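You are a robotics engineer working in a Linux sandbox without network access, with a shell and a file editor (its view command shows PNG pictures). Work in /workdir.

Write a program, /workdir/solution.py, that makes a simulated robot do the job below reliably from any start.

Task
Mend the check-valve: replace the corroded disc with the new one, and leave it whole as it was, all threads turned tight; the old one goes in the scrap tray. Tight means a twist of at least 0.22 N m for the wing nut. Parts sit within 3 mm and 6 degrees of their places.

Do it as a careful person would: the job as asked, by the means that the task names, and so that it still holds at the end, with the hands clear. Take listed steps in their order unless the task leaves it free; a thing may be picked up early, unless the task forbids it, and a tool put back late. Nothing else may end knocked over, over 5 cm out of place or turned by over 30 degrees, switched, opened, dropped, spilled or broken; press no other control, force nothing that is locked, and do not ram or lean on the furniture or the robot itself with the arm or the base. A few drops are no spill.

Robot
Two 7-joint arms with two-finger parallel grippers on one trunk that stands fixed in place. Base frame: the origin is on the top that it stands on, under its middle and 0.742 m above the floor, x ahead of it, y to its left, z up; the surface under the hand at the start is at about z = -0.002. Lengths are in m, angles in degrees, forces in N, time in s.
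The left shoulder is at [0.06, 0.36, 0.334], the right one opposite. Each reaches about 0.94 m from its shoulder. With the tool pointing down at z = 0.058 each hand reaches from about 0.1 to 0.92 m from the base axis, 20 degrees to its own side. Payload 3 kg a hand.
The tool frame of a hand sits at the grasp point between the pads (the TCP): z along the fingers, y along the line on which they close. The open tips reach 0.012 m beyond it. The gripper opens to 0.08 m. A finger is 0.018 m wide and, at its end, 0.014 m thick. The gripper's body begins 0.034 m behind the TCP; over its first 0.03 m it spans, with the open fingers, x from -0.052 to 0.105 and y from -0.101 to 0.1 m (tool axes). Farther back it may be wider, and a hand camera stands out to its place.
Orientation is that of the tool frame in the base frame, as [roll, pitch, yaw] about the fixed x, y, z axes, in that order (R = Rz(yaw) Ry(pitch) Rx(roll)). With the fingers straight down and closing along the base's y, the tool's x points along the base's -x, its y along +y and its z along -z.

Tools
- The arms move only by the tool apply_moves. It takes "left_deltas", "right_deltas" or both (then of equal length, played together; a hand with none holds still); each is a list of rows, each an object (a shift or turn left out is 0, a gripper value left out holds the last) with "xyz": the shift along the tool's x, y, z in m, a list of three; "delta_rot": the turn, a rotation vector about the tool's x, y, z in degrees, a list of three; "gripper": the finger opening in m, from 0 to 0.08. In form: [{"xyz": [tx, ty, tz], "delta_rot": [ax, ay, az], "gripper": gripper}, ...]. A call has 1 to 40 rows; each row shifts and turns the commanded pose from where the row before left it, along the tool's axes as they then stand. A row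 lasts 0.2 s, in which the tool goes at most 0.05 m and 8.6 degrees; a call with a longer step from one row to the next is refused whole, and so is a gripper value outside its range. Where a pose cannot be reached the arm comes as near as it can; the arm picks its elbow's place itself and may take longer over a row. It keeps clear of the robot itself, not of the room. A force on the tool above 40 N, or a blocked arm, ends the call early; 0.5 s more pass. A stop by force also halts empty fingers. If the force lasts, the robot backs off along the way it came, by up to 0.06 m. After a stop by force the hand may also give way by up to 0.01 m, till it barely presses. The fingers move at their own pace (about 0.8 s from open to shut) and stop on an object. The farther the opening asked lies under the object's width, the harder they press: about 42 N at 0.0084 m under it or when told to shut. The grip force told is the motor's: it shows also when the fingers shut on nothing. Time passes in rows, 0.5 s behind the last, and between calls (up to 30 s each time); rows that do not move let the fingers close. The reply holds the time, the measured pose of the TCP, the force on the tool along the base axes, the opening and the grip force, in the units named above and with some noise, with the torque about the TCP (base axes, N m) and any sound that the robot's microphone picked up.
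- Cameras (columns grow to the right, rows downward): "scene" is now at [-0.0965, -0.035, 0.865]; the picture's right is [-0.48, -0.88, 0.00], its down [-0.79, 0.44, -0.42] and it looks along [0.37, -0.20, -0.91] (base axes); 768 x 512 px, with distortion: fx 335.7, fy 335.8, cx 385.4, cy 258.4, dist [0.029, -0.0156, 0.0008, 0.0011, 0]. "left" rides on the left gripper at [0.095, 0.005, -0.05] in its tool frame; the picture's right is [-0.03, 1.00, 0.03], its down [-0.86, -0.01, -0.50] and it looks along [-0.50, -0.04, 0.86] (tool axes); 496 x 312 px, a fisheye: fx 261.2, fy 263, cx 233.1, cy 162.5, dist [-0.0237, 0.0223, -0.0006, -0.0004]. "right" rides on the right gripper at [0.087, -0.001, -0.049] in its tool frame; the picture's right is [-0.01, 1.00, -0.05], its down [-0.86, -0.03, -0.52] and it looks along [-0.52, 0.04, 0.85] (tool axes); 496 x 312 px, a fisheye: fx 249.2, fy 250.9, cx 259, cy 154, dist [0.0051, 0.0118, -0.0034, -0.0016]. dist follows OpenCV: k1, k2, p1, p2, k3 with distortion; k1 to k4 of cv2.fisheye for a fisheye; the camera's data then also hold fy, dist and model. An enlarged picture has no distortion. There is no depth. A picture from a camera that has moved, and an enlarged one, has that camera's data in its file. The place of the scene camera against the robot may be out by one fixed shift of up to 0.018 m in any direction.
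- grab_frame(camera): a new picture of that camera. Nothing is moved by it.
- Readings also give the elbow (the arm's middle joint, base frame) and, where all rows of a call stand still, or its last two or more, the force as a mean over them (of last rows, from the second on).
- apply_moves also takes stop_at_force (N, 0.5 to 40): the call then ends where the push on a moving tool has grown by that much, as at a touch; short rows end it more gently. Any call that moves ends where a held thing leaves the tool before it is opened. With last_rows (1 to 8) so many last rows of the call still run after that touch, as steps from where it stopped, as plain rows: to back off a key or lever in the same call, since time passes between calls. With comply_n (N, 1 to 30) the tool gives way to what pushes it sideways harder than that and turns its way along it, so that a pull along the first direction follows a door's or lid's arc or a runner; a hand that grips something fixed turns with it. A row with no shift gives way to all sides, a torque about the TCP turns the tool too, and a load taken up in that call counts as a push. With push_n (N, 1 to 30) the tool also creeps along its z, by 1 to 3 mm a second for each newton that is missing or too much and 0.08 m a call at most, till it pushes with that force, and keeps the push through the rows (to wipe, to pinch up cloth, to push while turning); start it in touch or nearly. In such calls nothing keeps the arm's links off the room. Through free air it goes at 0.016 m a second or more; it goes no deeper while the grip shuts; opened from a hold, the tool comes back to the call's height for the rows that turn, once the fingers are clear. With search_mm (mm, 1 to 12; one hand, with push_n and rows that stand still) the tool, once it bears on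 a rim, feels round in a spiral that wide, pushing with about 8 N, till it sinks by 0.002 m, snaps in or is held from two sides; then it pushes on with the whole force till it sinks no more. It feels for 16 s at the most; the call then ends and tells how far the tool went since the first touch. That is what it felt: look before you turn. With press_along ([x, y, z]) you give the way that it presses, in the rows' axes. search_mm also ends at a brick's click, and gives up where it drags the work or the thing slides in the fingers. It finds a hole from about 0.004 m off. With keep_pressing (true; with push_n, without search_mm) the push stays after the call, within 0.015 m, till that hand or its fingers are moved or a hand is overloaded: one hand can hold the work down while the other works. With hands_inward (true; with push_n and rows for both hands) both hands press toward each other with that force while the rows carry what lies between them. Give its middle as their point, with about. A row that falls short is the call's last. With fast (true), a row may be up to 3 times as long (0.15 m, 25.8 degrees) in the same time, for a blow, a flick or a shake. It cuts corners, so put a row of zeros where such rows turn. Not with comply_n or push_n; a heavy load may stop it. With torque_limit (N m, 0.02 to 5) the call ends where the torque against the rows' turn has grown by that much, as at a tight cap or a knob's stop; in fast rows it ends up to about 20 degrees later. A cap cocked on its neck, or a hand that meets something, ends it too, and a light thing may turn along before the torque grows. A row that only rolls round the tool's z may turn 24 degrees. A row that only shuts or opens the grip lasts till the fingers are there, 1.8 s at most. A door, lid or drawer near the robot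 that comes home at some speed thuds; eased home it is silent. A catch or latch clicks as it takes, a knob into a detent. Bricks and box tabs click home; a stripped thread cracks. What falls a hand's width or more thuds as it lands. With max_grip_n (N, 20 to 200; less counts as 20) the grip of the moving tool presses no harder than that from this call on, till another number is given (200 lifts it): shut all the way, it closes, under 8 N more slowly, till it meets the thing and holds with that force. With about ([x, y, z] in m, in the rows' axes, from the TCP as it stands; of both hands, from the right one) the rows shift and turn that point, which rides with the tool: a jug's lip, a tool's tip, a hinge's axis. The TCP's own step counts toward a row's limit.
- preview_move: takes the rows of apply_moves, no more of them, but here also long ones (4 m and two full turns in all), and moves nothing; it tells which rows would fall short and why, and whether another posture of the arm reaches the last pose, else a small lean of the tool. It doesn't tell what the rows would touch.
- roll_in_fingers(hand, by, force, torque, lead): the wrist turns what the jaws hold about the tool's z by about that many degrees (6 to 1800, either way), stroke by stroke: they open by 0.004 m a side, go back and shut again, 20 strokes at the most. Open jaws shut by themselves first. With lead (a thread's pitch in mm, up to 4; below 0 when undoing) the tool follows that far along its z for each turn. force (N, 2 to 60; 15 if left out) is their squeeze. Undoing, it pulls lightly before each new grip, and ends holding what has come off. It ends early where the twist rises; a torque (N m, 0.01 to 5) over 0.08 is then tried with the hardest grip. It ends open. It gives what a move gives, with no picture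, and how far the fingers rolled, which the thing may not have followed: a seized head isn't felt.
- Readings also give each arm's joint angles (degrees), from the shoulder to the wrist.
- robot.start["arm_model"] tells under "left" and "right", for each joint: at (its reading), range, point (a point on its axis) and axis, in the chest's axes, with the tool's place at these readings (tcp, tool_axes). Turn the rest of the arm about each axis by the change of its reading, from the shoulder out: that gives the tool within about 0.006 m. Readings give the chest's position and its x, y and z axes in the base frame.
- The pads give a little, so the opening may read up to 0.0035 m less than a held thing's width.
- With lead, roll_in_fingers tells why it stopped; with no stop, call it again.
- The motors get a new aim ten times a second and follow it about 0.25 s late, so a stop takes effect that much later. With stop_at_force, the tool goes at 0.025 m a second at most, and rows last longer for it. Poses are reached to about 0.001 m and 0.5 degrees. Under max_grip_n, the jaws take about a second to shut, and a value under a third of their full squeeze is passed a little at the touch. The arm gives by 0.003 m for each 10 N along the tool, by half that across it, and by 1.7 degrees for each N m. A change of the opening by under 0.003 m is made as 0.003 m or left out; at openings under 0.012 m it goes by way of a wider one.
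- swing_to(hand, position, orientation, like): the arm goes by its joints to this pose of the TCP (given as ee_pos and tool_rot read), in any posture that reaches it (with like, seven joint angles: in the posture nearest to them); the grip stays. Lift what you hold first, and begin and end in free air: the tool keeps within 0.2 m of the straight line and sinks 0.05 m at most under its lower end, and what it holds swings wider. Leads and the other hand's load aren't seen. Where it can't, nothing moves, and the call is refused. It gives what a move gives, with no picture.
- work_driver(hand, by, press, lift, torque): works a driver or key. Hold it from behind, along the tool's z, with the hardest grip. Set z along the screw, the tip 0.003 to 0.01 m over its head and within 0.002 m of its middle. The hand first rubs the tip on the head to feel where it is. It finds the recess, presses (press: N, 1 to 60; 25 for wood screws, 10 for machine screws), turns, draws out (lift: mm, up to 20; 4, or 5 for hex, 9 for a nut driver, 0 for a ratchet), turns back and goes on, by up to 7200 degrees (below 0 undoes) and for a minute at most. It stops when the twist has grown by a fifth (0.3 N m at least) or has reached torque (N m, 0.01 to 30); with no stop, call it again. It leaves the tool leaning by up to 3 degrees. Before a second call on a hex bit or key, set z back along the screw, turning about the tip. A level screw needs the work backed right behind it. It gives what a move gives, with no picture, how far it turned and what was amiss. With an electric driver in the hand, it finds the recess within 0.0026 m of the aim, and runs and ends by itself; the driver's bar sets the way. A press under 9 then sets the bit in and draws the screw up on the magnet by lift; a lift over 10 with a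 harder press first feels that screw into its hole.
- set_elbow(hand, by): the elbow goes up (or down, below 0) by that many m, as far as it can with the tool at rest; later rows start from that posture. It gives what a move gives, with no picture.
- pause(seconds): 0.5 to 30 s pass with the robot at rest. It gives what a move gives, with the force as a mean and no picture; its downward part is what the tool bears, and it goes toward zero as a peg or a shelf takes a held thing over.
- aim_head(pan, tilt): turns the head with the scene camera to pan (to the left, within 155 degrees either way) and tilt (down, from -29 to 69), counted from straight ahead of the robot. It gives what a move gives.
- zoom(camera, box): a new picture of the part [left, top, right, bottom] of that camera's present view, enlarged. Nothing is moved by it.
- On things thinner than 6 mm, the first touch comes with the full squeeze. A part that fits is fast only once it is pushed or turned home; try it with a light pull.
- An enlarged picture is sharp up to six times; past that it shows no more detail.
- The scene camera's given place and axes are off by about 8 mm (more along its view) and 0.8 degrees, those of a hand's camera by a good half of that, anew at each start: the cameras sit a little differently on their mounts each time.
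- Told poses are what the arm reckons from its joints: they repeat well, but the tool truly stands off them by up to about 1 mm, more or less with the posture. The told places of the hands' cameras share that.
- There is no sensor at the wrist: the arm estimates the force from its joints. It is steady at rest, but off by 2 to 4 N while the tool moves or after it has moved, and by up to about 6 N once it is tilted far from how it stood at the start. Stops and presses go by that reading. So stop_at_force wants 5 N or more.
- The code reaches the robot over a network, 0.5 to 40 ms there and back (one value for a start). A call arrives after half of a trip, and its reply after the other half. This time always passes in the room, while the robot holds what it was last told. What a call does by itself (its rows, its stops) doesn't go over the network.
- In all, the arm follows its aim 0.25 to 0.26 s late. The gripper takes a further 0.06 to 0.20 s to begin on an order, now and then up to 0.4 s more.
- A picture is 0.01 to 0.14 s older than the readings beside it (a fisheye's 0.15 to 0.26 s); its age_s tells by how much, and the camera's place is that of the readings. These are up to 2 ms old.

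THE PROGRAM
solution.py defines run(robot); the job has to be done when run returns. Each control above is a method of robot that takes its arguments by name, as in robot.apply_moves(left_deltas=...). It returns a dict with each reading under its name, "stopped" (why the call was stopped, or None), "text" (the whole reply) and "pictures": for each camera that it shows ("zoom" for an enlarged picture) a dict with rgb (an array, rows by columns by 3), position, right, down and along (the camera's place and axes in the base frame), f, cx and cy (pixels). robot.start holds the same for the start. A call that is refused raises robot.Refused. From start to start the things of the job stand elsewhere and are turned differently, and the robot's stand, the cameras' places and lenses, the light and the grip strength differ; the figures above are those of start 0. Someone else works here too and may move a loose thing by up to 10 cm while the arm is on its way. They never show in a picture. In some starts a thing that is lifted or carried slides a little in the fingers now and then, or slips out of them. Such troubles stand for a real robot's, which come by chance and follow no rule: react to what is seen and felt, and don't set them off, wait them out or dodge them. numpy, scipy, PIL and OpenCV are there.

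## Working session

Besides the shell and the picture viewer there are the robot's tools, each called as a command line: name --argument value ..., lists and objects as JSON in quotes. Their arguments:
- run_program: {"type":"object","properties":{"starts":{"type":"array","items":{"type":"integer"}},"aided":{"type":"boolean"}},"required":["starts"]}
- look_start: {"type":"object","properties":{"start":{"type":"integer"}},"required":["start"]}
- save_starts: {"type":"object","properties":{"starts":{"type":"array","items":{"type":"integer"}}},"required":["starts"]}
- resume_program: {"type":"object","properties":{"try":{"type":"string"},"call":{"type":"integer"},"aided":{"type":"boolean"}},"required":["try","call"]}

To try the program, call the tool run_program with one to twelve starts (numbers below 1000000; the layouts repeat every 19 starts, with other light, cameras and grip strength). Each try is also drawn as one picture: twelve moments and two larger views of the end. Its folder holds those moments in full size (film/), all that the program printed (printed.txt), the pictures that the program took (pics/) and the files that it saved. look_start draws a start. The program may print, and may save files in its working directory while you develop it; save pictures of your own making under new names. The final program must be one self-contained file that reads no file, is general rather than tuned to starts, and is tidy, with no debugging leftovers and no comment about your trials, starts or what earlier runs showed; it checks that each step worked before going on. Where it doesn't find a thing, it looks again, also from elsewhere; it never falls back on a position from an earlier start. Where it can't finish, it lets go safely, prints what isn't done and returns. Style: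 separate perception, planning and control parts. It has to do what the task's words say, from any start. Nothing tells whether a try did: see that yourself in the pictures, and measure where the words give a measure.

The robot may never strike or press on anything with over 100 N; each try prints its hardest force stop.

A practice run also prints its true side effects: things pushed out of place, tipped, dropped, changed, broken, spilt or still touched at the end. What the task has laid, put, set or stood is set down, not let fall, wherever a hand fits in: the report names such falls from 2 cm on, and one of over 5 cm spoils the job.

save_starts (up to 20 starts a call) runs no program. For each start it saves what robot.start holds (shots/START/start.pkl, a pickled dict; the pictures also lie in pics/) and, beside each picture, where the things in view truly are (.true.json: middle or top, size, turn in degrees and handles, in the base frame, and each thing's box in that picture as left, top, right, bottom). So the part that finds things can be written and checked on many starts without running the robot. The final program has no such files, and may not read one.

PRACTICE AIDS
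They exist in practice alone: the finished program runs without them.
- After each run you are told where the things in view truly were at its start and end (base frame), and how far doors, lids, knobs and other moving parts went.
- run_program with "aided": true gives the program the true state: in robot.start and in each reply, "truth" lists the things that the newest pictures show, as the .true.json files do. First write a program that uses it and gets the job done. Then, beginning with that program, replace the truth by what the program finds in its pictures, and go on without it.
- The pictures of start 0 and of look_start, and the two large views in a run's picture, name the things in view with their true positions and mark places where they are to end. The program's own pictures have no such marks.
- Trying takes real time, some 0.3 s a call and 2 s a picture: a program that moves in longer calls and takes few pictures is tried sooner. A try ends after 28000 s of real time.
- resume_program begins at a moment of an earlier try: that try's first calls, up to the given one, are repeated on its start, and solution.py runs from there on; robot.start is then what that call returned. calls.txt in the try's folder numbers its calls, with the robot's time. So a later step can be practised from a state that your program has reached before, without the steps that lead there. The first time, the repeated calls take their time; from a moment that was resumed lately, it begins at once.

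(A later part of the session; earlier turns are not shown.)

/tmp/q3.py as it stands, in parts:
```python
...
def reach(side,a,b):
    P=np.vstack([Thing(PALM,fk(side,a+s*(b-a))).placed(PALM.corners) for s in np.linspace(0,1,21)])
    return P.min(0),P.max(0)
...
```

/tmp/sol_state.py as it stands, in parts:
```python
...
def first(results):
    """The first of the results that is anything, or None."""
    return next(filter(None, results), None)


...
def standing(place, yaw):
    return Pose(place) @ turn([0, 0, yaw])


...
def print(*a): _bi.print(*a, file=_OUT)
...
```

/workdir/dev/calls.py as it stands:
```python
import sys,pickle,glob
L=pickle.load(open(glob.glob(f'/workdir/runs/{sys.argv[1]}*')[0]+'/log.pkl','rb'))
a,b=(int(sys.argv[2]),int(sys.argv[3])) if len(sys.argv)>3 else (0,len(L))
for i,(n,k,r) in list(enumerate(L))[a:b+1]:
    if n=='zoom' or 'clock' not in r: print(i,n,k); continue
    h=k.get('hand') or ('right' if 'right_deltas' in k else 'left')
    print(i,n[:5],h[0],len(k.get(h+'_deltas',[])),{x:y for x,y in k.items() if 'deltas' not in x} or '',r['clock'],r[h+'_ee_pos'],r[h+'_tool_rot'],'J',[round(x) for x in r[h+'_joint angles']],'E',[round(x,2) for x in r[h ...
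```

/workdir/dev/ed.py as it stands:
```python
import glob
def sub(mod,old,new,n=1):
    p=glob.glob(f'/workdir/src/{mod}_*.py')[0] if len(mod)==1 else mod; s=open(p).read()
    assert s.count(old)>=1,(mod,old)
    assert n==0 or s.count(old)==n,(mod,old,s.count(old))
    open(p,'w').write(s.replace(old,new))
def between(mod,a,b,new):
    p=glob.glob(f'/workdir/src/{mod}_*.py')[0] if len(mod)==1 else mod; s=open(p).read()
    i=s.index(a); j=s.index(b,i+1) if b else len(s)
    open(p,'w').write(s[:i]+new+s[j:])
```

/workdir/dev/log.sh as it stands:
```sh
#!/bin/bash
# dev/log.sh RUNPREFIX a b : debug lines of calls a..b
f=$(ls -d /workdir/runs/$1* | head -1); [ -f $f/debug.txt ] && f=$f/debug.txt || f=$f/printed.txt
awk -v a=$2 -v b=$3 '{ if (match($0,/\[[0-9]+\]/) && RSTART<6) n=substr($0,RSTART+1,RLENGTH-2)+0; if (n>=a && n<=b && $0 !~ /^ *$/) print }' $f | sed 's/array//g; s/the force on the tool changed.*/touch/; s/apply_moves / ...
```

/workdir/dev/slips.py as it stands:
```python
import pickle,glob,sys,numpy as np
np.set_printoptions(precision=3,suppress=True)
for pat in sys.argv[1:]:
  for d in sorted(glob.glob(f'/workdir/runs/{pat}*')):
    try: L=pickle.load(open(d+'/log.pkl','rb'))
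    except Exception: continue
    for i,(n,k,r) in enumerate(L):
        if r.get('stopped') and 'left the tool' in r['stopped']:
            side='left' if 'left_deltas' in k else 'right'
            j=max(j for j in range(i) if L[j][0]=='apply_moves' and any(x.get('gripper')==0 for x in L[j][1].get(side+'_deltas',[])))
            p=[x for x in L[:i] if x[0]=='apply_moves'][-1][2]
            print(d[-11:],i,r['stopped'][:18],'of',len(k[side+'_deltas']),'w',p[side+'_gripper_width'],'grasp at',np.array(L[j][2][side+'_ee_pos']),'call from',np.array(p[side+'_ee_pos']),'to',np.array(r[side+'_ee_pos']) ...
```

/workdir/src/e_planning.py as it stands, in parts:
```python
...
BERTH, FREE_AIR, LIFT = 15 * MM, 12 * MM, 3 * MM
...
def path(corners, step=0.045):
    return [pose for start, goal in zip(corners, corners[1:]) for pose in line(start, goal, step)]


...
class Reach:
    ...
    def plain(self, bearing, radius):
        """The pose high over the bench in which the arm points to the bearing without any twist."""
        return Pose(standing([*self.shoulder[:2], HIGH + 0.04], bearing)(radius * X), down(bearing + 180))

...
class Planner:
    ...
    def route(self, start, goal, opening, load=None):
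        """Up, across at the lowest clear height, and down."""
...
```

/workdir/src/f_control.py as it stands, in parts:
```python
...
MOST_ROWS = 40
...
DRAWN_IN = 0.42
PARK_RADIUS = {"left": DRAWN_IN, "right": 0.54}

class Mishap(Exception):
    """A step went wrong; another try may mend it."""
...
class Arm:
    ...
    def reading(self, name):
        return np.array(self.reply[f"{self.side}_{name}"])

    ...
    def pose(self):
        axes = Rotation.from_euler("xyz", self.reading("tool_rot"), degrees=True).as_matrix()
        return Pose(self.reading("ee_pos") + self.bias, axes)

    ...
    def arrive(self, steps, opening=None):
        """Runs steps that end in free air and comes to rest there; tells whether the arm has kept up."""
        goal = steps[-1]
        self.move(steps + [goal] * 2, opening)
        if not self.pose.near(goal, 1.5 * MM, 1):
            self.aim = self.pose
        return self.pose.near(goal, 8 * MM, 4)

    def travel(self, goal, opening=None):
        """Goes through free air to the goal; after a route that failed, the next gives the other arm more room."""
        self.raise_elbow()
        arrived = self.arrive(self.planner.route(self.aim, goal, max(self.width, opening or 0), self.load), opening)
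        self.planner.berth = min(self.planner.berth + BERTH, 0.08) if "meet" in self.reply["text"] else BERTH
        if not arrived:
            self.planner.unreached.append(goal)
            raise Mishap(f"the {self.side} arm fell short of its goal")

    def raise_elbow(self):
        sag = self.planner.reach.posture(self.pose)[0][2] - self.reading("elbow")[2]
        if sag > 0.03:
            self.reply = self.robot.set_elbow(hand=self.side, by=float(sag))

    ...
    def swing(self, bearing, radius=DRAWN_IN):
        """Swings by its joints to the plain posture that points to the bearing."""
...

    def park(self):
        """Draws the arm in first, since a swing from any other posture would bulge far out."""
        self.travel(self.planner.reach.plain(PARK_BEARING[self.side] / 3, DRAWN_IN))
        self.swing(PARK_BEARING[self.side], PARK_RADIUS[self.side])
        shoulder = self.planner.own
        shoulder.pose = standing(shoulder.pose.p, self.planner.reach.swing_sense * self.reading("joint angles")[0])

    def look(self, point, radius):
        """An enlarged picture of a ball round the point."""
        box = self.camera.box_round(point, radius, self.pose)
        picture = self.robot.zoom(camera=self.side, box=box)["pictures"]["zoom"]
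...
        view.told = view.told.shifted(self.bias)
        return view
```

run_program --starts '[57,58,60,70,71,73,75,76]' --aided true

```text
start 57: the program ran to its end; ended at 864 s after 341 calls; force stops 0; side effects: none; picture: runs/041_start57/film.png
truly, at the start (base frame, m): new disc middle [0.186, -0.095, 0.034], turned 173.0 degrees; valve bonnet middle [0.259, -0.235, 0.089], turned -91.0 degrees; wing nut middle [0.26, -0.179, 0.09], turned -91.0 degrees; wing nut middle [0.258, -0.292, 0.09], turned -91.0 degrees; scrap tray top [0.23, -0.443, 0.002], turned -66.0 degrees; valve leaflet middle [0.469, -0.331, 0.129], turned -86.0 degrees; scrap tray middle [0.23, -0.443, 0.013], turned -66.0 degrees; clamping nut middle [0.158, -0.654, 0.006], turned -129.0 degrees; channel plate middle [0.353, -0.792, 0.011], turned -96.0 degrees; plate rest middle [0.205, -0.754, 0.005], turned -68.0 degrees; channel plate middle [0.216, -0.791, 0.015], turned -91.0 degrees
truly, at the end (base frame, m): new disc middle [0.259, -0.236, 0.062], turned 172.0 degrees; valve bonnet middle [0.259, -0.236, 0.089], turned -91.0 degrees; wing nut middle [0.26, -0.179, 0.09], turned -24.0 degrees; wing nut middle [0.258, -0.292, 0.09], turned -88.0 degrees; corroded disc middle [0.247, -0.417, 0.038], turned -1.0 degrees; scrap tray top [0.23, -0.443, 0.002], turned -66.0 degrees; injector leaflet middle [0.477, 0.517, 0.129], turned -102.0 degrees; cap nut middle [0.275, 0.224, 0.028], turned -118.0 degrees
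The valve has its new disc and is closed tight; the corroded disc is in the scrap tray.
calls 342 clock 864 real 715 cpu 33

start 58: the program ran to its end; ended at 745 s after 308 calls; force stops 0; side effects: none; picture: runs/041_start58/film.png
truly, at the start (base frame, m): new disc middle [0.44, -0.29, 0.032], turned -161.0 degrees; valve bonnet middle [0.352, -0.273, 0.087], turned -97.0 degrees; wing nut middle [0.358, -0.217, 0.088], turned -97.0 degrees; wing nut middle [0.345, -0.33, 0.088], turned -97.0 degrees; scrap tray top [0.276, -0.446, -0.001], turned -108.0 degrees; valve leaflet middle [0.601, -0.356, 0.125], turned -94.0 degrees; scrap tray middle [0.276, -0.446, 0.011], turned -108.0 degrees; cap nut middle [0.385, 0.17, 0.027], turned -102.0 degrees; clamping nut middle [0.294, -0.67, 0.003], turned -118.0 degrees
truly, at the end (base frame, m): new disc middle [0.352, -0.273, 0.059], turned -162.0 degrees; valve bonnet middle [0.352, -0.274, 0.087], turned -97.0 degrees; wing nut middle [0.358, -0.217, 0.088], turned -33.0 degrees; wing nut middle [0.345, -0.33, 0.088], turned 31.0 degrees; corroded disc middle [0.31, -0.441, 0.036], turned 99.0 degrees; scrap tray top [0.276, -0.446, -0.001], turned -108.0 degrees; injector leaflet middle [0.613, 0.383, 0.125], turned -79.0 degrees; nozzle middle [0.461, 0.332, 0.025], turned -142.0 degrees; cap nut middle [0.385, 0.17, 0.027], turned -102.0 degrees; stop disc middle [0.334, 0.28, 0.001], turned -50.0 degrees
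The valve has its new disc and is closed tight; the corroded disc is in the scrap tray.
calls 309 clock 745 real 649 cpu 33

start 60: the program ran to its end; ended at 1014 s after 419 calls; force stops 0; side effects: none; picture: runs/041_start60/film.png
truly, at the start (base frame, m): new disc middle [0.387, -0.114, 0.026], turned -1.0 degrees; valve bonnet middle [0.319, -0.259, 0.08], turned -88.0 degrees; wing nut middle [0.318, -0.204, 0.082], turned 104.0 degrees; wing nut middle [0.321, -0.313, 0.08], turned -88.0 degrees; scrap tray top [0.274, -0.417, -0.005], turned -96.0 degrees; valve leaflet middle [0.542, -0.25, 0.116], turned -89.0 degrees; scrap tray middle [0.274, -0.417, 0.006], turned -96.0 degrees; clamping nut middle [0.243, -0.668, -0.001], turned -79.0 degrees; channel plate middle [0.435, -0.775, 0.007], turned -86.0 degrees
truly, at the end (base frame, m): new disc middle [0.319, -0.259, 0.053], turned -1.0 degrees; valve bonnet middle [0.319, -0.26, 0.08], turned -89.0 degrees; wing nut middle [0.318, -0.204, 0.081], turned -91.0 degrees; wing nut middle [0.321, -0.313, 0.08], turned -26.0 degrees; corroded disc middle [0.301, -0.421, 0.03], turned 163.0 degrees; scrap tray top [0.274, -0.417, -0.005], turned -96.0 degrees; injector leaflet middle [0.491, 0.472, 0.116], turned -88.0 degrees; nozzle middle [0.343, 0.323, 0.022], turned -89.0 degrees; cap nut middle [0.276, 0.28, 0.019], turned -84.0 degrees
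[166] the left arm fell short of its goal
[189] the left arm fell short of its goal
[213] the left arm fell short of its goal
The valve has its new disc and is closed tight; the corroded disc is in the scrap tray.
calls 420 clock 1014 real 839 cpu 46

start 70: the program ran to its end; ended at 738 s after 302 calls; force stops 0; side effects: none; picture: runs/041_start70/film.png
truly, at the start (base frame, m): new disc middle [0.244, -0.171, 0.035], turned -103.0 degrees; valve bonnet middle [0.386, -0.251, 0.09], turned -90.0 degrees; wing nut middle [0.386, -0.194, 0.091], turned -90.0 degrees; wing nut middle [0.386, -0.307, 0.091], turned -90.0 degrees; scrap tray top [0.365, -0.427, 0.003], turned -96.0 degrees; valve leaflet middle [0.633, -0.291, 0.129], turned -91.0 degrees; scrap tray middle [0.365, -0.427, 0.014], turned -96.0 degrees; cap nut middle [0.403, 0.201, 0.029], turned -84.0 degrees; clamping nut middle [0.282, -0.665, 0.007], turned -67.0 degrees
truly, at the end (base frame, m): valve bonnet middle [0.385, -0.251, 0.09], turned -90.0 degrees; wing nut middle [0.386, -0.194, 0.091], turned 120.0 degrees; wing nut middle [0.386, -0.307, 0.091], turned 23.0 degrees; corroded disc middle [0.368, -0.419, 0.039], turned 120.0 degrees; scrap tray top [0.365, -0.427, 0.003], turned -96.0 degrees; injector leaflet middle [0.606, 0.446, 0.129], turned -87.0 degrees; nozzle middle [0.377, 0.385, 0.029], turned -91.0 degrees; cap nut middle [0.403, 0.201, 0.029], turned -84.0 degrees; stop disc middle [0.341, 0.302, 0.005], turned -32.0 degrees; copper ring middle [0.327, 0.213, 0.019], turned -127.0 degrees; ring peg middle [0.327, 0.213, 0.011], turned -127.0 degrees
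The valve has its new disc and is closed tight; the corroded disc is in the scrap tray.
calls 303 clock 738 real 624 cpu 32

start 71: the program ran to its end; ended at 788 s after 315 calls; force stops 0; side effects: none; picture: runs/041_start71/film.png
truly, at the start (base frame, m): new disc middle [0.454, -0.182, 0.03], turned -79.0 degrees; valve bonnet middle [0.367, -0.239, 0.083], turned -89.0 degrees; wing nut middle [0.366, -0.185, 0.085], turned -165.0 degrees; wing nut middle [0.368, -0.293, 0.085], turned -32.0 degrees; scrap tray top [0.314, -0.415, 0.0], turned -109.0 degrees; valve leaflet middle [0.588, -0.147, 0.121], turned -85.0 degrees; scrap tray middle [0.314, -0.415, 0.01], turned -109.0 degrees; clamping nut middle [0.364, -0.637, 0.004], turned -99.0 degrees; clamping nut middle [0.297, -0.652, 0.004], turned -111.0 degrees; cap nut middle [0.364, 0.247, 0.027], turned -53.0 degrees
truly, at the end (base frame, m): new disc middle [0.367, -0.238, 0.056], turned -80.0 degrees; valve bonnet middle [0.366, -0.238, 0.083], turned -89.0 degrees; wing nut middle [0.366, -0.185, 0.084], turned -167.0 degrees; wing nut middle [0.368, -0.293, 0.084], turned -70.0 degrees; corroded disc middle [0.316, -0.406, 0.034], turned -89.0 degrees; scrap tray top [0.314, -0.415, 0.0], turned -109.0 degrees; injector leaflet middle [0.557, 0.541, 0.121], turned -77.0 degrees; nozzle middle [0.413, 0.357, 0.025], turned -82.0 degrees; cap nut middle [0.364, 0.247, 0.027], turned -53.0 degrees; copper ring middle [0.275, 0.282, 0.015], turned -51.0 degrees; stop disc middle [0.284, 0.368, 0.002], turned -38.0 degrees
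The valve has its new disc and is closed tight; the corroded disc is in the scrap tray.
calls 316 clock 788 real 655 cpu 32

start 73: the program ran to its end; ended at 751 s after 306 calls; force stops 0; side effects: none; picture: runs/041_start73/film.png
truly, at the start (base frame, m): new disc middle [0.39, -0.115, 0.034], turned -131.0 degrees; valve bonnet middle [0.374, -0.329, 0.091], turned -86.0 degrees; wing nut middle [0.37, -0.271, 0.093], turned 60.0 degrees; wing nut middle [0.378, -0.386, 0.091], turned -86.0 degrees; scrap tray top [0.345, -0.519, 0.001], turned -112.0 degrees; scrap tray middle [0.345, -0.519, 0.011], turned -112.0 degrees; valve leaflet middle [0.594, -0.436, 0.125], turned -81.0 degrees; clamping nut middle [0.293, -0.736, 0.006], turned -101.0 degrees; clamping nut middle [0.235, -0.743, 0.006], turned -86.0 degrees; channel plate middle [0.29, -0.854, 0.014], turned -87.0 degrees; channel plate middle [0.398, -0.875, 0.014], turned -98.0 degrees; channel plate middle [0.496, -0.864, 0.014], turned -73.0 degrees; plate rest middle [0.379, -0.878, 0.005], turned -64.0 degrees
truly, at the end (base frame, m): new disc middle [0.374, -0.328, 0.062], turned -101.0 degrees; valve bonnet middle [0.375, -0.328, 0.09], turned -86.0 degrees; wing nut middle [0.37, -0.271, 0.091], turned -15.0 degrees; wing nut middle [0.378, -0.386, 0.091], turned 96.0 degrees; corroded disc middle [0.344, -0.519, 0.038], turned -82.0 degrees; scrap tray top [0.345, -0.519, 0.001], turned -112.0 degrees; injector leaflet middle [0.565, 0.386, 0.125], turned -90.0 degrees; nozzle middle [0.38, 0.256, 0.029], turned -127.0 degrees; cap nut middle [0.302, 0.219, 0.029], turned -110.0 degrees
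The valve has its new disc and is closed tight; the corroded disc is in the scrap tray.
calls 307 clock 751 real 626 cpu 32

start 75: the program ran to its end; ended at 676 s after 280 calls; force stops 0; side effects: none; picture: runs/041_start75/film.png
truly, at the start (base frame, m): new disc middle [0.221, -0.051, 0.036], turned 150.0 degrees; valve bonnet middle [0.382, -0.186, 0.093], turned -85.0 degrees; wing nut middle [0.377, -0.128, 0.096], turned 109.0 degrees; wing nut middle [0.387, -0.244, 0.095], turned 155.0 degrees; scrap tray top [0.438, -0.349, 0.004], turned -59.0 degrees; valve leaflet middle [0.628, -0.163, 0.123], turned -86.0 degrees; clamping nut middle [0.409, -0.599, 0.008], turned -121.0 degrees; clamping nut middle [0.284, -0.595, 0.008], turned -38.0 degrees; scrap tray middle [0.438, -0.349, 0.015], turned -59.0 degrees; channel plate middle [0.326, -0.728, 0.015], turned -81.0 degrees; channel plate middle [0.397, -0.744, 0.015], turned -85.0 degrees
truly, at the end (base frame, m): valve bonnet middle [0.382, -0.185, 0.093], turned -86.0 degrees; wing nut middle [0.377, -0.128, 0.094], turned -6.0 degrees; wing nut middle [0.387, -0.244, 0.094], turned -52.0 degrees; corroded disc middle [0.445, -0.348, 0.041], turned -85.0 degrees; scrap tray top [0.438, -0.349, 0.004], turned -59.0 degrees; injector leaflet middle [0.524, 0.525, 0.123], turned -78.0 degrees; cap nut middle [0.391, 0.312, 0.03], turned -34.0 degrees; nozzle middle [0.313, 0.451, 0.03], turned -152.0 degrees; stop disc middle [0.276, 0.395, 0.005], turned -49.0 degrees
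The valve has its new disc and is closed tight; the corroded disc is in the scrap tray.
calls 281 clock 676 real 575 cpu 30

start 76: the program ran to its end; ended at 954 s after 382 calls; force stops 1, the hardest at 40 N; side effects: none; picture: runs/041_start76/film.png
truly, at the start (base frame, m): new disc middle [0.186, -0.095, 0.034], turned 173.0 degrees; valve bonnet middle [0.259, -0.235, 0.089], turned -91.0 degrees; wing nut middle [0.26, -0.179, 0.09], turned -91.0 degrees; wing nut middle [0.258, -0.292, 0.09], turned -91.0 degrees; scrap tray top [0.23, -0.443, 0.002], turned -66.0 degrees; valve leaflet middle [0.469, -0.331, 0.129], turned -86.0 degrees; scrap tray middle [0.23, -0.443, 0.013], turned -66.0 degrees
truly, at the end (base frame, m): valve bonnet middle [0.26, -0.235, 0.089], turned -91.0 degrees; wing nut middle [0.26, -0.179, 0.091], turned 34.0 degrees; wing nut middle [0.258, -0.292, 0.09], turned -118.0 degrees; corroded disc middle [0.254, -0.419, 0.038], turned 3.0 degrees; scrap tray top [0.23, -0.443, 0.002], turned -66.0 degrees; injector leaflet middle [0.477, 0.517, 0.129], turned -102.0 degrees; cap nut middle [0.275, 0.224, 0.028], turned -118.0 degrees
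[204] the bonnet left the fingers
[239] the wing nut left the fingers
The valve has its new disc and is closed tight; the corroded disc is in the scrap tray.
calls 383 clock 954 real 795 cpu 53
```

```bash
cd /workdir && dev/log.sh 041_start60 140 250 250 | grep -E 'reach|=='; for n in 163 164 166 189 213; do python3 dev/calls.py 041_start60 $n $n | cut -c1-180; done; python3 dev/calls.py 041_start60 236 244 | grep -v zoom | cut -c1-180; echo; grep -n "passed its limit" runs/041_start76/debug.txt | cut -c1-200; dev/log.sh 041_start76 200 262 190 | grep -v ==
```

```text
[144] 334s == put_aside wing nut left
[144] 334s == put_aside bonnet left
[158] 357s == scrap corroded disc left
 [166] left hand out of reach, approached as far as the arm can: row 6 (row 6: the arm would meet the other arm; short by 0.039 m and 4.0 degrees)
[166] 370s == free_hand left
[175] 384s == scrap corroded disc left
 [189] left hand out of reach, approached as far as the arm can: row 20 (row 20: the arm would meet the other arm; short by 0.017 m and 5.0 degrees)
[189] 415s == free_hand left
[198] 428s == scrap corroded disc left
 [213] left hand out of reach, approached as far as the arm can: row 19 (row 19: the arm would meet the other arm; short by 0.018 m and 5.0 degrees)
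[213] 463s == free_hand left
[222] 477s == scrap corroded disc left
163 apply l 9  366.9 [0.3182, -0.257, 0.1419] [180.0, 11.9, 92.0] J [-72, -41, 135, 106, 50, 42, -53] E [0.04, 0.1, 0.53] F [1.5, -0.8, -1.9] T -0.01 w 0.0127 
164 zoom {'camera': 'left', 'box': [162, 159, 357, 312]}
166 apply l 10  370.4 [0.3213, -0.3725, 0.1657] [-179.7, 11.9, 103.0] J [-94, -48, 159, 77, 23, 47, -19] E [0.11, 0.08, 0.49] F [0.8, -0.8, -0.1] T -0.1 w 0.0127 
189 apply l 26  415.2 [0.3161, -0.3605, 0.1443] [177.7, -9.0, -37.1] J [-96, -48, 162, 79, 14, 46, -153] E [0.11, 0.08, 0.49] F [2.5, 0.2, -0.9] T -0.05 w 0.0127 
213 apply l 23  463.2 [0.2807, -0.3921, 0.1425] [-178.9, -21.7, -157.0] J [-92, -62, 146, 58, 55, 72, 72] E [0.12, 0.05, 0.42] F [1.2, 0.0, -0.4] T 0.07 w 0.0127 
237 apply r 15  524.3 [0.3016, -0.2281, 0.1563] [-179.8, -30.0, -74.9] J [41, -19, 1, 169, -35, 50, -36] E [0.04, -0.38, 0.66] F [-0.5, 0.5, -1.5] T -0.03 w 0.0305 
239 apply r 20  528.9 [0.3381, -0.2451, 0.2858] [180.0, -30.1, -164.9] J [26, -21, -5, 145, 2, 85, 6] E [0.03, -0.38, 0.66] F [-0.8, 1.3, 0.0] T 0.06 w 0.0305 
242 apply r 20  533.5 [0.3348, -0.2909, 0.1562] [-180.0, -30.1, 105.0] J [14, -21, -14, 171, 37, 43, 47] E [0.03, -0.39, 0.66] F [-0.7, 0.2, 0.1] T 0.1 w 0.0305 
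244 apply r 28  540.3 [0.1873, -0.0202, 0.0856] [179.9, -21.8, -90.4] J [50, 10, 21, 148, -15, 45, -6] E [0.12, -0.24, 0.63] F [1.0, -0.2, 1.1] T -0.18 w 0.0273 

30:   [93] apply_moves stops so far: 1, the hardest at 40 N stopped in row 15 (left hand): the force on the tool passed its limit at 40 N (the readings are from after the stop); is now the measured on
[201] 463s match bonnet [368.9 5.3 -1.3] yaw -136.0 sup 0.76 err [-1.1 0.3 0.7] yaw 0.0 tilt 0.0/0 #43
 [204] stops so far: 1, the hardest at 40 N stopped in row 5 (left hand): the held thing left the tool; is now the measured one
[204] 468s MISHAP the bonnet left the fingers
[211] 483s sightings bonnet [([366.7, 9.5, 21.5])] ['#44', '#45', '#46']
[220] 502s anyhow bonnet [368.9 6.3 -1.7] yaw -135.9 sup 0.78 err [-1.1 0.2 0.2] yaw 0.1 tilt 0.2/0 ['#47', '#48', '#49']
[222] 514s match bonnet [368.8 5.7 -1.7] yaw -135.9 sup 0.82 err [-1.2 -0.3 0.2] yaw 0.1 tilt 0.0/0 #50
[226] 520s held bonnet shift [-0.6 0.1 0.6] turn [0.1 0.2 0.1] sup 0.73 err [-0.5 -0.9 -0.1] yaw 0.0 tilt 0.2/0 #51
[228] 524s held bonnet shift [0.2 0.1 0.5] turn [0. 0.1 0.1] sup 0.77 err [ 0.2 -0.4 -1.1] yaw -0.4 tilt 0.1/0 #52
 [229] stops so far: 1, the hardest at 40 N stopped in row 21 (left hand): touch
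[229] 530s lowered, left -0.6 F [-0.3 0.2 -0.3]
[232] 533s match bonnet [ 259.4 -234.7 67.2] yaw -91.5 sup 0.71 err [-0.6 0.3 0.2] yaw -0.5 tilt 0.0/0 #53
[234] 537s match wing nut [258.1 66.5 -1.3] yaw -19.5 sup 0.80 err [-0.9 0.5 0. ] yaw -0.5 tilt 0.0/0 #54
[238] 541s held wing nut shift [-1.3 0.6 1.3] turn [-0.1 -0. 0.3] sup 0.74 err [ 1.1 -0.5 -1.1] yaw -0.8 tilt 0.1/1 #55
 [239] stops so far: 1, the hardest at 40 N stopped in row 3 (left hand): the held thing left the tool; is now the measured one
[239] 543s MISHAP the wing nut left the fingers
[246] 554s sightings wing nut [([259. , 64.9, 18.8]), ([ 258.6, -125.6, 57.2]), ([166.9, 284.7, 11.2])] ['#56', '#57', '#58']
[253] 567s anyhow wing nut [259. 65.2 -1.2] yaw 161.2 sup 0.78 err [0.1 0.2 0.1] yaw 0.2 tilt 0.3/0 ['#59', '#60', '#61']
[255] 580s match wing nut [258.6 65.1 -1.2] yaw -19.1 sup 0.81 err [-0.4 0.1 0.1] yaw -0.1 tilt 0.0/0 #62
[259] 585s held wing nut shift [-1.2 0.2 1.1] turn [0. 0. 0.2] sup 0.80 err [ 0.4 -0.6 -1. ] yaw -0.2 tilt 0.0/0 #63
[261] 589s held wing nut shift [-0.4 0.1 0.1] turn [-0. -0. 0.1] sup 0.82 err [ 1. 0.5 -1.2] yaw -0.4 tilt 0.2/0 #64
 [262] stops so far: 1, the hardest at 40 N stopped in row 16 (left hand): touch
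[262] 594s lowered, left -0.7 F [-0.5 0.5 2.4]
```

```bash
cd /workdir && python3 dev/calls.py 041_start60 | grep -B1 swing | cut -c1-40,130-330 | cut -c1-200; python3 dev/calls.py 041_start60 | grep -v zoom | sed -E 's/^([0-9]+) (.{7}).* ([0-9.]+) (\[[^]]*\]) \[[^]]*\] J (\[[^]]*\]).*/\1 \2 \4 \5/' | awk '$1>135 && $1<165'; python3 dev/calls.py 041_start76 88 97 | grep -v zoom| cut -c1-220; python3 - <<'E'
import pickle,glob,numpy as np
for f in sorted(glob.glob('/workdir/runs/0[34][0-9]_*/log.pkl')):
    L=pickle.load(open(f,'rb'))
    for h in ('left','right'):
        n=[(i,round(r[h+'_joint angles'][1]),round(r[h+'_joint angles'][2])) for i,(_,k,r) in enumerate(L) if h+'_joint angles' in r and abs(r[h+'_joint angles'][2])>80]
        if n: print(f[14:26],h,len(n),n[:3],n[-1])
E
```

```text
1 apply r 13  3.1 [0.3567, -0.6561, 0.400.2, -0.1] T 0.04 w 0.0799 
2 swing r 0 {'hand': 'right', 'position'0, 45.0], 'like': [-135.0, -20, 0, 130, 0, 70, 0]} 6.6 [-0.3223, -0.7412, 0.4] [-180.0, -0.1, 45.1] J [-124, -4, -10, 113, -1, 71, 0] E [0.01, -0.4, 0.66] F [0.
--
229 apply l 40  501.1 [0.4802, 0.3603, 0.0, -0.6, 0.3] T -0.05 w 0.0297 
230 swing l 0 {'hand': 'left', 'position0, -180.0], 'like': [-0.0, -20, 0, 130, 0, 70, 0]} 505.8 [0.48, 0.3606, 0.4001] [-179.8, 0.0, -179.8] J [0, -25, 0, 134, 0, 71, 0] E [0.0, 0.36, 0.65] F [1.5, -
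231 swing r 0 {'hand': 'right', 'positio 0, -158.7055818054248], 'like': [21.294418194575183, -20, 0, 130, 0, 70, 0]} 510.8 [0.4514, -0.2073, 0.3995] [180.0, 0.1, -158.8] J [20, -25, 1, 134, 0, 71, 0]
--
282 apply r 29  606.0 [0.352, -0.6568, 0.0, -0.7, -0.7] T -0.01 w 0.044 
283 swing r 0 {'hand': 'right', 'positio, 0, 45.0], 'like': [-135.0, -20, 0, 130, 0, 70, 0]} 609.8 [-0.3224, -0.7418, 0.3999] [179.9, 0.0, 44.9] J [-124, -4, -11, 113, -1, 71, 1] E [0.01, -0.4, 0.66] 
284 swing l 0 {'hand': 'left', 'position 0, 112.65144231636708], 'like': [67.3485576836329, -20, 0, 130, 0, 70, 0]} 612.4 [0.2213, -0.0279, 0.3996] [-179.9, -0.1, 112.6] J [65, -25, 2, 134, 1, 71, -1]
--
418 apply l 29  1013.7 [0.4794, 0.3601, -0.1, 0.4] T -0.13 w 0.0302 
419 swing l 0 {'hand': 'left', 'position0, -180.0], 'like': [-0.0, -20, 0, 130, 0, 70, 0]} 1014.5 [0.4796, 0.3599, 0.4003] [179.9, 0.3, 179.9] J [-2, -25, 1, 134, 1, 70, -1] E [0.0, 0.36, 0.66] F [2.5
136 set_e l [0.3198, -0.3139, 0.1205] [-98, -46, 163, 83, 15, 53, 37]
137 apply l [0.2589, 0.0307, 0.09] [-64, -9, 128, 158, 24, 19, 18]
139 apply l [0.2585, 0.0306, 0.0297] [-80, -22, 150, 152, 54, 14, -5]
141 apply l [0.2588, 0.0307, 0.005] [-72, -32, 144, 148, 72, 19, -18]
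142 apply l [0.2588, 0.0306, 0.0049] [-72, -32, 144, 148, 72, 19, -18]
143 apply l [0.2585, 0.0311, 0.0296] [-67, -27, 138, 150, 65, 20, -12]
145 apply l [0.3175, -0.2585, 0.1252] [-82, -42, 144, 98, 31, 50, -70]
147 apply l [0.3194, -0.2591, 0.0885] [-80, -48, 143, 97, 36, 49, -73]
148 apply l [0.3193, -0.2589, 0.0885] [-80, -48, 143, 97, 36, 49, -73]
149 apply l [0.3196, -0.2591, 0.1332] [-78, -44, 140, 97, 34, 52, -72]
151 apply l [0.1696, -0.1484, 0.1071] [-55, -25, 136, 132, 32, 34, -64]
153 apply l [0.1699, -0.1484, 0.0467] [-63, -33, 145, 130, 41, 28, -70]
155 apply l [0.1695, -0.1484, 0.0216] [-63, -38, 146, 128, 47, 28, -74]
156 apply l [0.1694, -0.1484, 0.0216] [-63, -38, 146, 128, 47, 28, -74]
157 apply l [0.1698, -0.1486, 0.0565] [-59, -33, 141, 130, 43, 31, -71]
159 apply l [0.3182, -0.2591, 0.1116] [-74, -44, 138, 105, 53, 39, -54]
161 apply l [0.3189, -0.2565, 0.0821] [-76, -47, 140, 104, 56, 37, -57]
162 apply l [0.3189, -0.2565, 0.0821] [-76, -47, 140, 104, 56, 37, -57]
163 apply l [0.3182, -0.257, 0.1419] [-72, -41, 135, 106, 50, 42, -53]
88 set_e l 0 {'hand': 'left', 'by': 0.037641091950243566} 218.5 [0.26, -0.1779, 0.1335] [-179.9, 0.0, 155.0] J [98, 24, -28, 122, 18, 38, 32] E [0.07, 0.16, 0.59] F [-2.0, 0.5, 0.8] T -0.12 w 0.0153 
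89 apply l 13  221.7 [0.2577, 0.0664, 0.1015] [-179.8, -0.1, 154.9] J [93, -2, -38, 164, -3, 17, 33] E [0.11, 0.3, 0.65] F [-0.3, 0.9, 2.2] T -0.29 w 0.0153 
91 apply l 8  223.8 [0.2578, 0.066, 0.0414] [-179.9, -0.1, 154.9] J [83, 14, -18, 160, 37, 8, 4] E [0.1, 0.21, 0.62] F [-1.6, 0.7, 1.6] T -0.08 w 0.0153 
93 apply l 37 {'stop_at_force': 6} 227.7 [0.2577, 0.0662, 0.0152] [-179.8, -0.1, 154.9] J [75, 20, -8, 157, 48, 4, -6] E [0.12, 0.18, 0.6] F [-0.9, 0.9, 2.1] T -0.09 w 0.0153 stopped in row 15 (left hand): the force on t
94 apply l 2  229.0 [0.2577, 0.0662, 0.0152] [-179.8, -0.1, 154.9] J [75, 20, -8, 157, 48, 4, -6] E [0.12, 0.18, 0.6] F [-1.2, 1.0, 2.2] T -0.09 w 0.0312 
95 apply l 6  230.7 [0.2581, 0.0659, 0.0453] [-179.8, -0.1, 154.9] J [86, 14, -21, 160, 37, 8, 4] E [0.1, 0.21, 0.62] F [-0.6, 0.5, 0.1] T -0.13 w 0.0312 
97 apply l 18  235.1 [0.2577, -0.2917, 0.1183] [179.8, 0.0, 88.7] J [94, 41, -24, 96, 20, 48, -30] E [0.08, 0.09, 0.52] F [-1.2, 0.9, 1.6] T -0.29 w 0.0312 
034_start43/ right 16 [(192, -14, -94), (194, -28, -97), (196, -37, -97)] (209, -61, -87)
034_start44/ right 16 [(196, -11, -81), (198, -22, -91), (200, -31, -94)] (215, -60, -85)
037_start42/ right 5 [(253, -12, -80), (259, -11, -81), (266, -10, -80)] (270, -10, -82)
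037_start53/ right 69 [(92, -6, 125), (93, -4, 141), (94, -4, 141)] (175, -40, 83)
037_start54/ right 31 [(113, -17, 83), (116, -22, 86), (119, -26, 88)] (345, -13, -80)
038_start42/ right 6 [(256, -12, -81), (258, -12, -81), (260, -11, -80)] (275, -10, -81)
039_start49/ right 8 [(234, -15, -88), (236, -20, -92), (238, -16, -91)] (248, -12, -91)
039_start63/ right 10 [(225, -9, -80), (227, -22, -92), (229, -32, -94)] (237, -31, -96)
041_start60/ left 153 [(32, -19, 141), (34, -38, 141), (36, -36, 156)] (229, 34, 138)
041_start73/ right 37 [(116, -18, 83), (119, -24, 86), (122, -29, 88)] (300, -12, -82)
041_start76/ left 1 [(252, -10, -84)] (252, -10, -84)
```

```bash
cd /workdir/dev && python3 - <<'E'
import sys; sys.path.insert(0,'.')
from ed import *
between('f','    def travel(','    def raise_elbow(','''    def go(self, goal, opening=None):
        """Goes through free air to the goal; after a route that failed, the next gives the other arm more room."""
        self.raise_elbow()
        arrived = self.arrive(self.planner.route(self.aim, goal, max(self.width, opening or 0), self.load), opening)
        self.planner.berth = min(self.planner.berth + BERTH, 0.08) if "meet" in self.reply["text"] else BERTH
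        if not arrived:
            self.planner.unreached.append(goal)
            raise Mishap(f"the {self.side} arm fell short of its goal")

    def travel(self, goal, opening=None):
        """Like go, but an empty arm whose shoulder has turned over is straightened first."""
        _, lift, twist = np.abs(self.reading("joint angles")[:3])
        if not self.load and lift > 10 and twist > 110:
            self.straighten()
        self.go(goal, opening)

''')
between('f','    def park(','    def look(','''    def straighten(self):
        """Takes up a plain posture, drawn in and away from the back wall, since this swing may bulge far out."""
        self.go(self.planner.reach.plain(ASIDE, DRAWN_IN))
        self.swing(ASIDE)

    def park(self):
        self.straighten()
        self.swing(PARK_BEARING[self.side], PARK_RADIUS[self.side])
        shoulder = self.planner.own
        shoulder.pose = standing(shoulder.pose.p, self.planner.reach.swing_sense * self.reading("joint angles")[0])

''')
sub('f','''PARK_BEARING = {"left": 0, "right": -135}
DRAWN_IN = 0.42
''','''ASIDE, DRAWN_IN = -45, 0.42
PARK_BEARING = {"left": 0, "right": -135}
''')
E
cd ..; grep -H "passed its limit" runs/*/debug.txt runs/*/printed.txt | grep -v MISHAP | sed -E 's/stops so far.*stopped//; s/\(the readings.*//' | cut -c1-170; grep -h -i "crack\|heard" runs/0[34]*/debug.txt | sed -E 's/.*(heard[^ ]* [a-z, ]*).*/\1/' | sort | uniq -c; python3 dev/slips.py 038 039 041 | tail -20
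```

```text
runs/028_start9/debug.txt:   [244] apply_moves  in row 1 (left hand): the force on the tool passed its limit at 40 N 
runs/031_start9/debug.txt:   [140] apply_moves  in row 2 (left hand): the force on the tool passed its limit at 40 N 
runs/037_start52/debug.txt:   [326] apply_moves  in row 16 (left hand): the force on the tool passed its limit at 40 N 
runs/037_start53/debug.txt:   [51] swing_to  (left hand): the force on the tool passed its limit at 95 N 
runs/041_start76/debug.txt:   [93] apply_moves  in row 15 (left hand): the force on the tool passed its limit at 40 N 
runs/028_start9/printed.txt:[244] the left arm was stopped: stopped in row 1 (left hand): the force on the tool passed its limit at 40 N (
runs/031_start9/printed.txt:[140] the left arm was stopped: stopped in row 2 (left hand): the force on the tool passed its limit at 40 N (
runs/037_start52/printed.txt:[326] the left arm was stopped: stopped in row 16 (left hand): the force on the tool passed its limit at 40 N 
      4 heard: thud stopped in row 
038_start55 204 stopped in row 5 ( of 13 w 0.0277 grasp at [ 0.435 -0.084  0.021] call from [ 0.435 -0.085  0.046] to [ 0.42  -0.134  0.132] dt 3.6
039_start47 177 stopped in row 4 ( of 18 w 0.0291 grasp at [0.354 0.167 0.021] call from [0.353 0.167 0.047] to [0.367 0.141 0.134] dt 3.5
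039_start48 164 stopped in row 5 ( of 9 w 0.0132 grasp at [ 0.341 -0.282  0.086] call from [ 0.341 -0.282  0.086] to [ 0.341 -0.282  0.128] dt 1.3
041_start76 204 stopped in row 5 ( of 5 w 0.0291 grasp at [0.369 0.005 0.032] call from [0.369 0.005 0.032] to [0.369 0.005 0.057] dt 1.2
041_start76 239 stopped in row 3 ( of 15 w 0.0156 grasp at [0.258 0.066 0.013] call from [0.258 0.066 0.038] to [0.258 0.066 0.117] dt 3.0
```

```bash
cd /workdir && wc -l src/*.py && cat src/f_control.py
```

```text
  216 src/a_geometry.py
  150 src/b_models.py
  246 src/c_vision.py
  208 src/d_finding.py
  359 src/e_planning.py
  172 src/f_control.py
  449 src/g_job.py
 1800 total
from e_planning import *
# ---------------------------------------------------------------------------
# Control: one arm with its hand and camera
# ---------------------------------------------------------------------------

MOST_ROWS = 40
ASIDE, DRAWN_IN = -45, 0.42
PARK_BEARING = {"left": 0, "right": -135}
PARK_RADIUS = {"left": DRAWN_IN, "right": 0.54}


class Mishap(Exception):
    """A step went wrong; another try may mend it."""


class NoGrasp(Mishap):
    """No hand can take the part as it lies."""


class Arm:
    def __init__(self, robot, side, planner):
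        self.robot, self.side, self.planner, self.reply = robot, side, planner, robot.start
        self.bias = np.zeros(3)
        self.aim = self.pose
        self.camera = Camera(robot.start["pictures"][side], self.pose)
        self.load = None

    def reading(self, name):
        return np.array(self.reply[f"{self.side}_{name}"])

    @property
    def pose(self):
        axes = Rotation.from_euler("xyz", self.reading("tool_rot"), degrees=True).as_matrix()
        return Pose(self.reading("ee_pos") + self.bias, axes)

    @property
    def eye(self):
        return self.pose @ self.camera.mount

    @property
    def width(self):
        return float(self.reading("gripper_width"))

    @property
    def grips(self):
        return self.reading("grip_force") > 5 and self.width > 2 * MM

    def play(self, steps, opening=None, **options):
        """Runs steps, each a tool pose or a finger opening, one to a row. Gives why it was stopped, or None."""
        rows = []
        for step in steps:
            if isinstance(step, Pose):
                rows.append({"xyz": self.aim.inverse()(step.p).round(6).tolist(),
                             "delta_rot": self.aim.rotvec_to(step).round(4).tolist()})
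                self.aim = step
            else:
                rows.append({"gripper": float(step)})
        if opening is not None:
            rows[0]["gripper"] = float(opening)
        for first in range(0, len(rows), MOST_ROWS):
            self.reply = self.robot.apply_moves(**{f"{self.side}_deltas": rows[first:first + MOST_ROWS]}, **options)
            if self.reply["stopped"]:
                self.aim = self.pose
                break
        self.track_load()
        return self.reply["stopped"]

    def track_load(self):
        if self.load:
            part = self.load.part
            part.pose = self.pose @ self.load.hold
            if self.width < 2 * MM:
                part.lost, self.load = True, None
                raise Mishap(f"the {part.name} left the fingers")

    def move(self, steps, opening=None, **options):
        """Like play, for steps that nothing should stop."""
        stopped = self.play(steps, opening, **options)
        if stopped:
            raise Mishap(f"the {self.side} arm was stopped: {stopped}")

    def arrive(self, steps, opening=None):
        """Runs steps that end in free air and comes to rest there; tells whether the arm has kept up."""
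        goal = steps[-1]
        self.move(steps + [goal] * 2, opening)
        if not self.pose.near(goal, 1.5 * MM, 1):
            self.aim = self.pose
        return self.pose.near(goal, 8 * MM, 4)

    def go(self, goal, opening=None):
        """Goes through free air to the goal; after a route that failed, the next gives the other arm more room."""
        self.raise_elbow()
        arrived = self.arrive(self.planner.route(self.aim, goal, max(self.width, opening or 0), self.load), opening)
        self.planner.berth = min(self.planner.berth + BERTH, 0.08) if "meet" in self.reply["text"] else BERTH
        if not arrived:
            self.planner.unreached.append(goal)
            raise Mishap(f"the {self.side} arm fell short of its goal")

    def travel(self, goal, opening=None):
        """Like go, but an empty arm whose shoulder has turned over is straightened first."""
        _, lift, twist = np.abs(self.reading("joint angles")[:3])
        if not self.load and lift > 10 and twist > 110:
            self.straighten()
        self.go(goal, opening)

    def raise_elbow(self):
        sag = self.planner.reach.posture(self.pose)[0][2] - self.reading("elbow")[2]
        if sag > 0.03:
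            self.reply = self.robot.set_elbow(hand=self.side, by=float(sag))

    def lower(self, goal, slack):
        """Goes down until something is touched, at most slack below the goal."""
        near, lowest = goal.shifted(3 * MM * Z), goal.shifted(-slack * Z)
        steps = [goal.shifted((self.aim.p[2] - goal.p[2]) * Z)]
        steps += line(steps[0], near, 3 * MM) + line(near, lowest, 1 * MM)
        while self.play(steps, stop_at_force=6) and self.pose.p[2] > near.p[2]:
            if self.pose.p[2] > steps[0].p[2] - 1 * MM:
                break
            steps = line(self.aim, lowest, 1 * MM)

    def feel_in(self):
        """Feels round with a light push until the load sinks in or is held from two sides."""
        self.play([self.aim] * 2, push_n=10, search_mm=4, press_along=(-Z @ self.aim.R).round(4).tolist())
        self.aim = self.pose

    def tug(self):
        """Pulls lightly upward; tells whether what the fingers hold came along."""
        level = self.pose.p[2]
        self.move([self.aim.shifted((level + 4 * MM - self.aim.p[2]) * Z)])
        return self.pose.p[2] > level + 2 * MM

    def rise(self):
        """Goes straight up into free air, unless the hand is there already."""
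        if not self.planner.passes(self.aim, self.width, self.load, FREE_AIR, False):
            self.arrive(line(self.aim, self.planner.above(self.aim, self.width, self.load), 10 * MM))

    def release(self):
        """Opens the fingers and takes them out of the way."""
        self.load = None
        if self.reading("grip_force") > 5:
            self.move([np.clip(self.width + 16 * MM, AJAR, WIDE), self.aim])
        self.rise()

    def swing(self, bearing, radius=DRAWN_IN):
        """Swings by its joints to the plain posture that points to the bearing."""
        reach = self.planner.reach
        self.reply = self.robot.swing_to(
            hand=self.side, position=reach.plain(bearing, radius).p.tolist(),
            orientation=[180, 0, float(wrap(bearing + 180))],
            like=[float(reach.swing_sense * bearing), -20, 0, 130, 0, 70, 0])
        self.aim = self.pose
        if self.reply["stopped"]:
            raise Mishap(f"the {self.side} arm was stopped: {self.reply['stopped']}")

    def straighten(self):
        """Takes up a plain posture, drawn in and away from the back wall, since this swing may bulge far out."""
        self.go(self.planner.reach.plain(ASIDE, DRAWN_IN))
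        self.swing(ASIDE)

    def park(self):
        self.straighten()
        self.swing(PARK_BEARING[self.side], PARK_RADIUS[self.side])
        shoulder = self.planner.own
        shoulder.pose = standing(shoulder.pose.p, self.planner.reach.swing_sense * self.reading("joint angles")[0])

    def look(self, point, radius):
        """An enlarged picture of a ball round the point."""
        box = self.camera.box_round(point, radius, self.pose)
        picture = self.robot.zoom(camera=self.side, box=box)["pictures"]["zoom"]
        view = View(picture, self.camera, fingers(self.pose, self.width) + [Thing(PALM_FRONT, self.pose)])
        view.told = view.told.shifted(self.bias)
        return view
```

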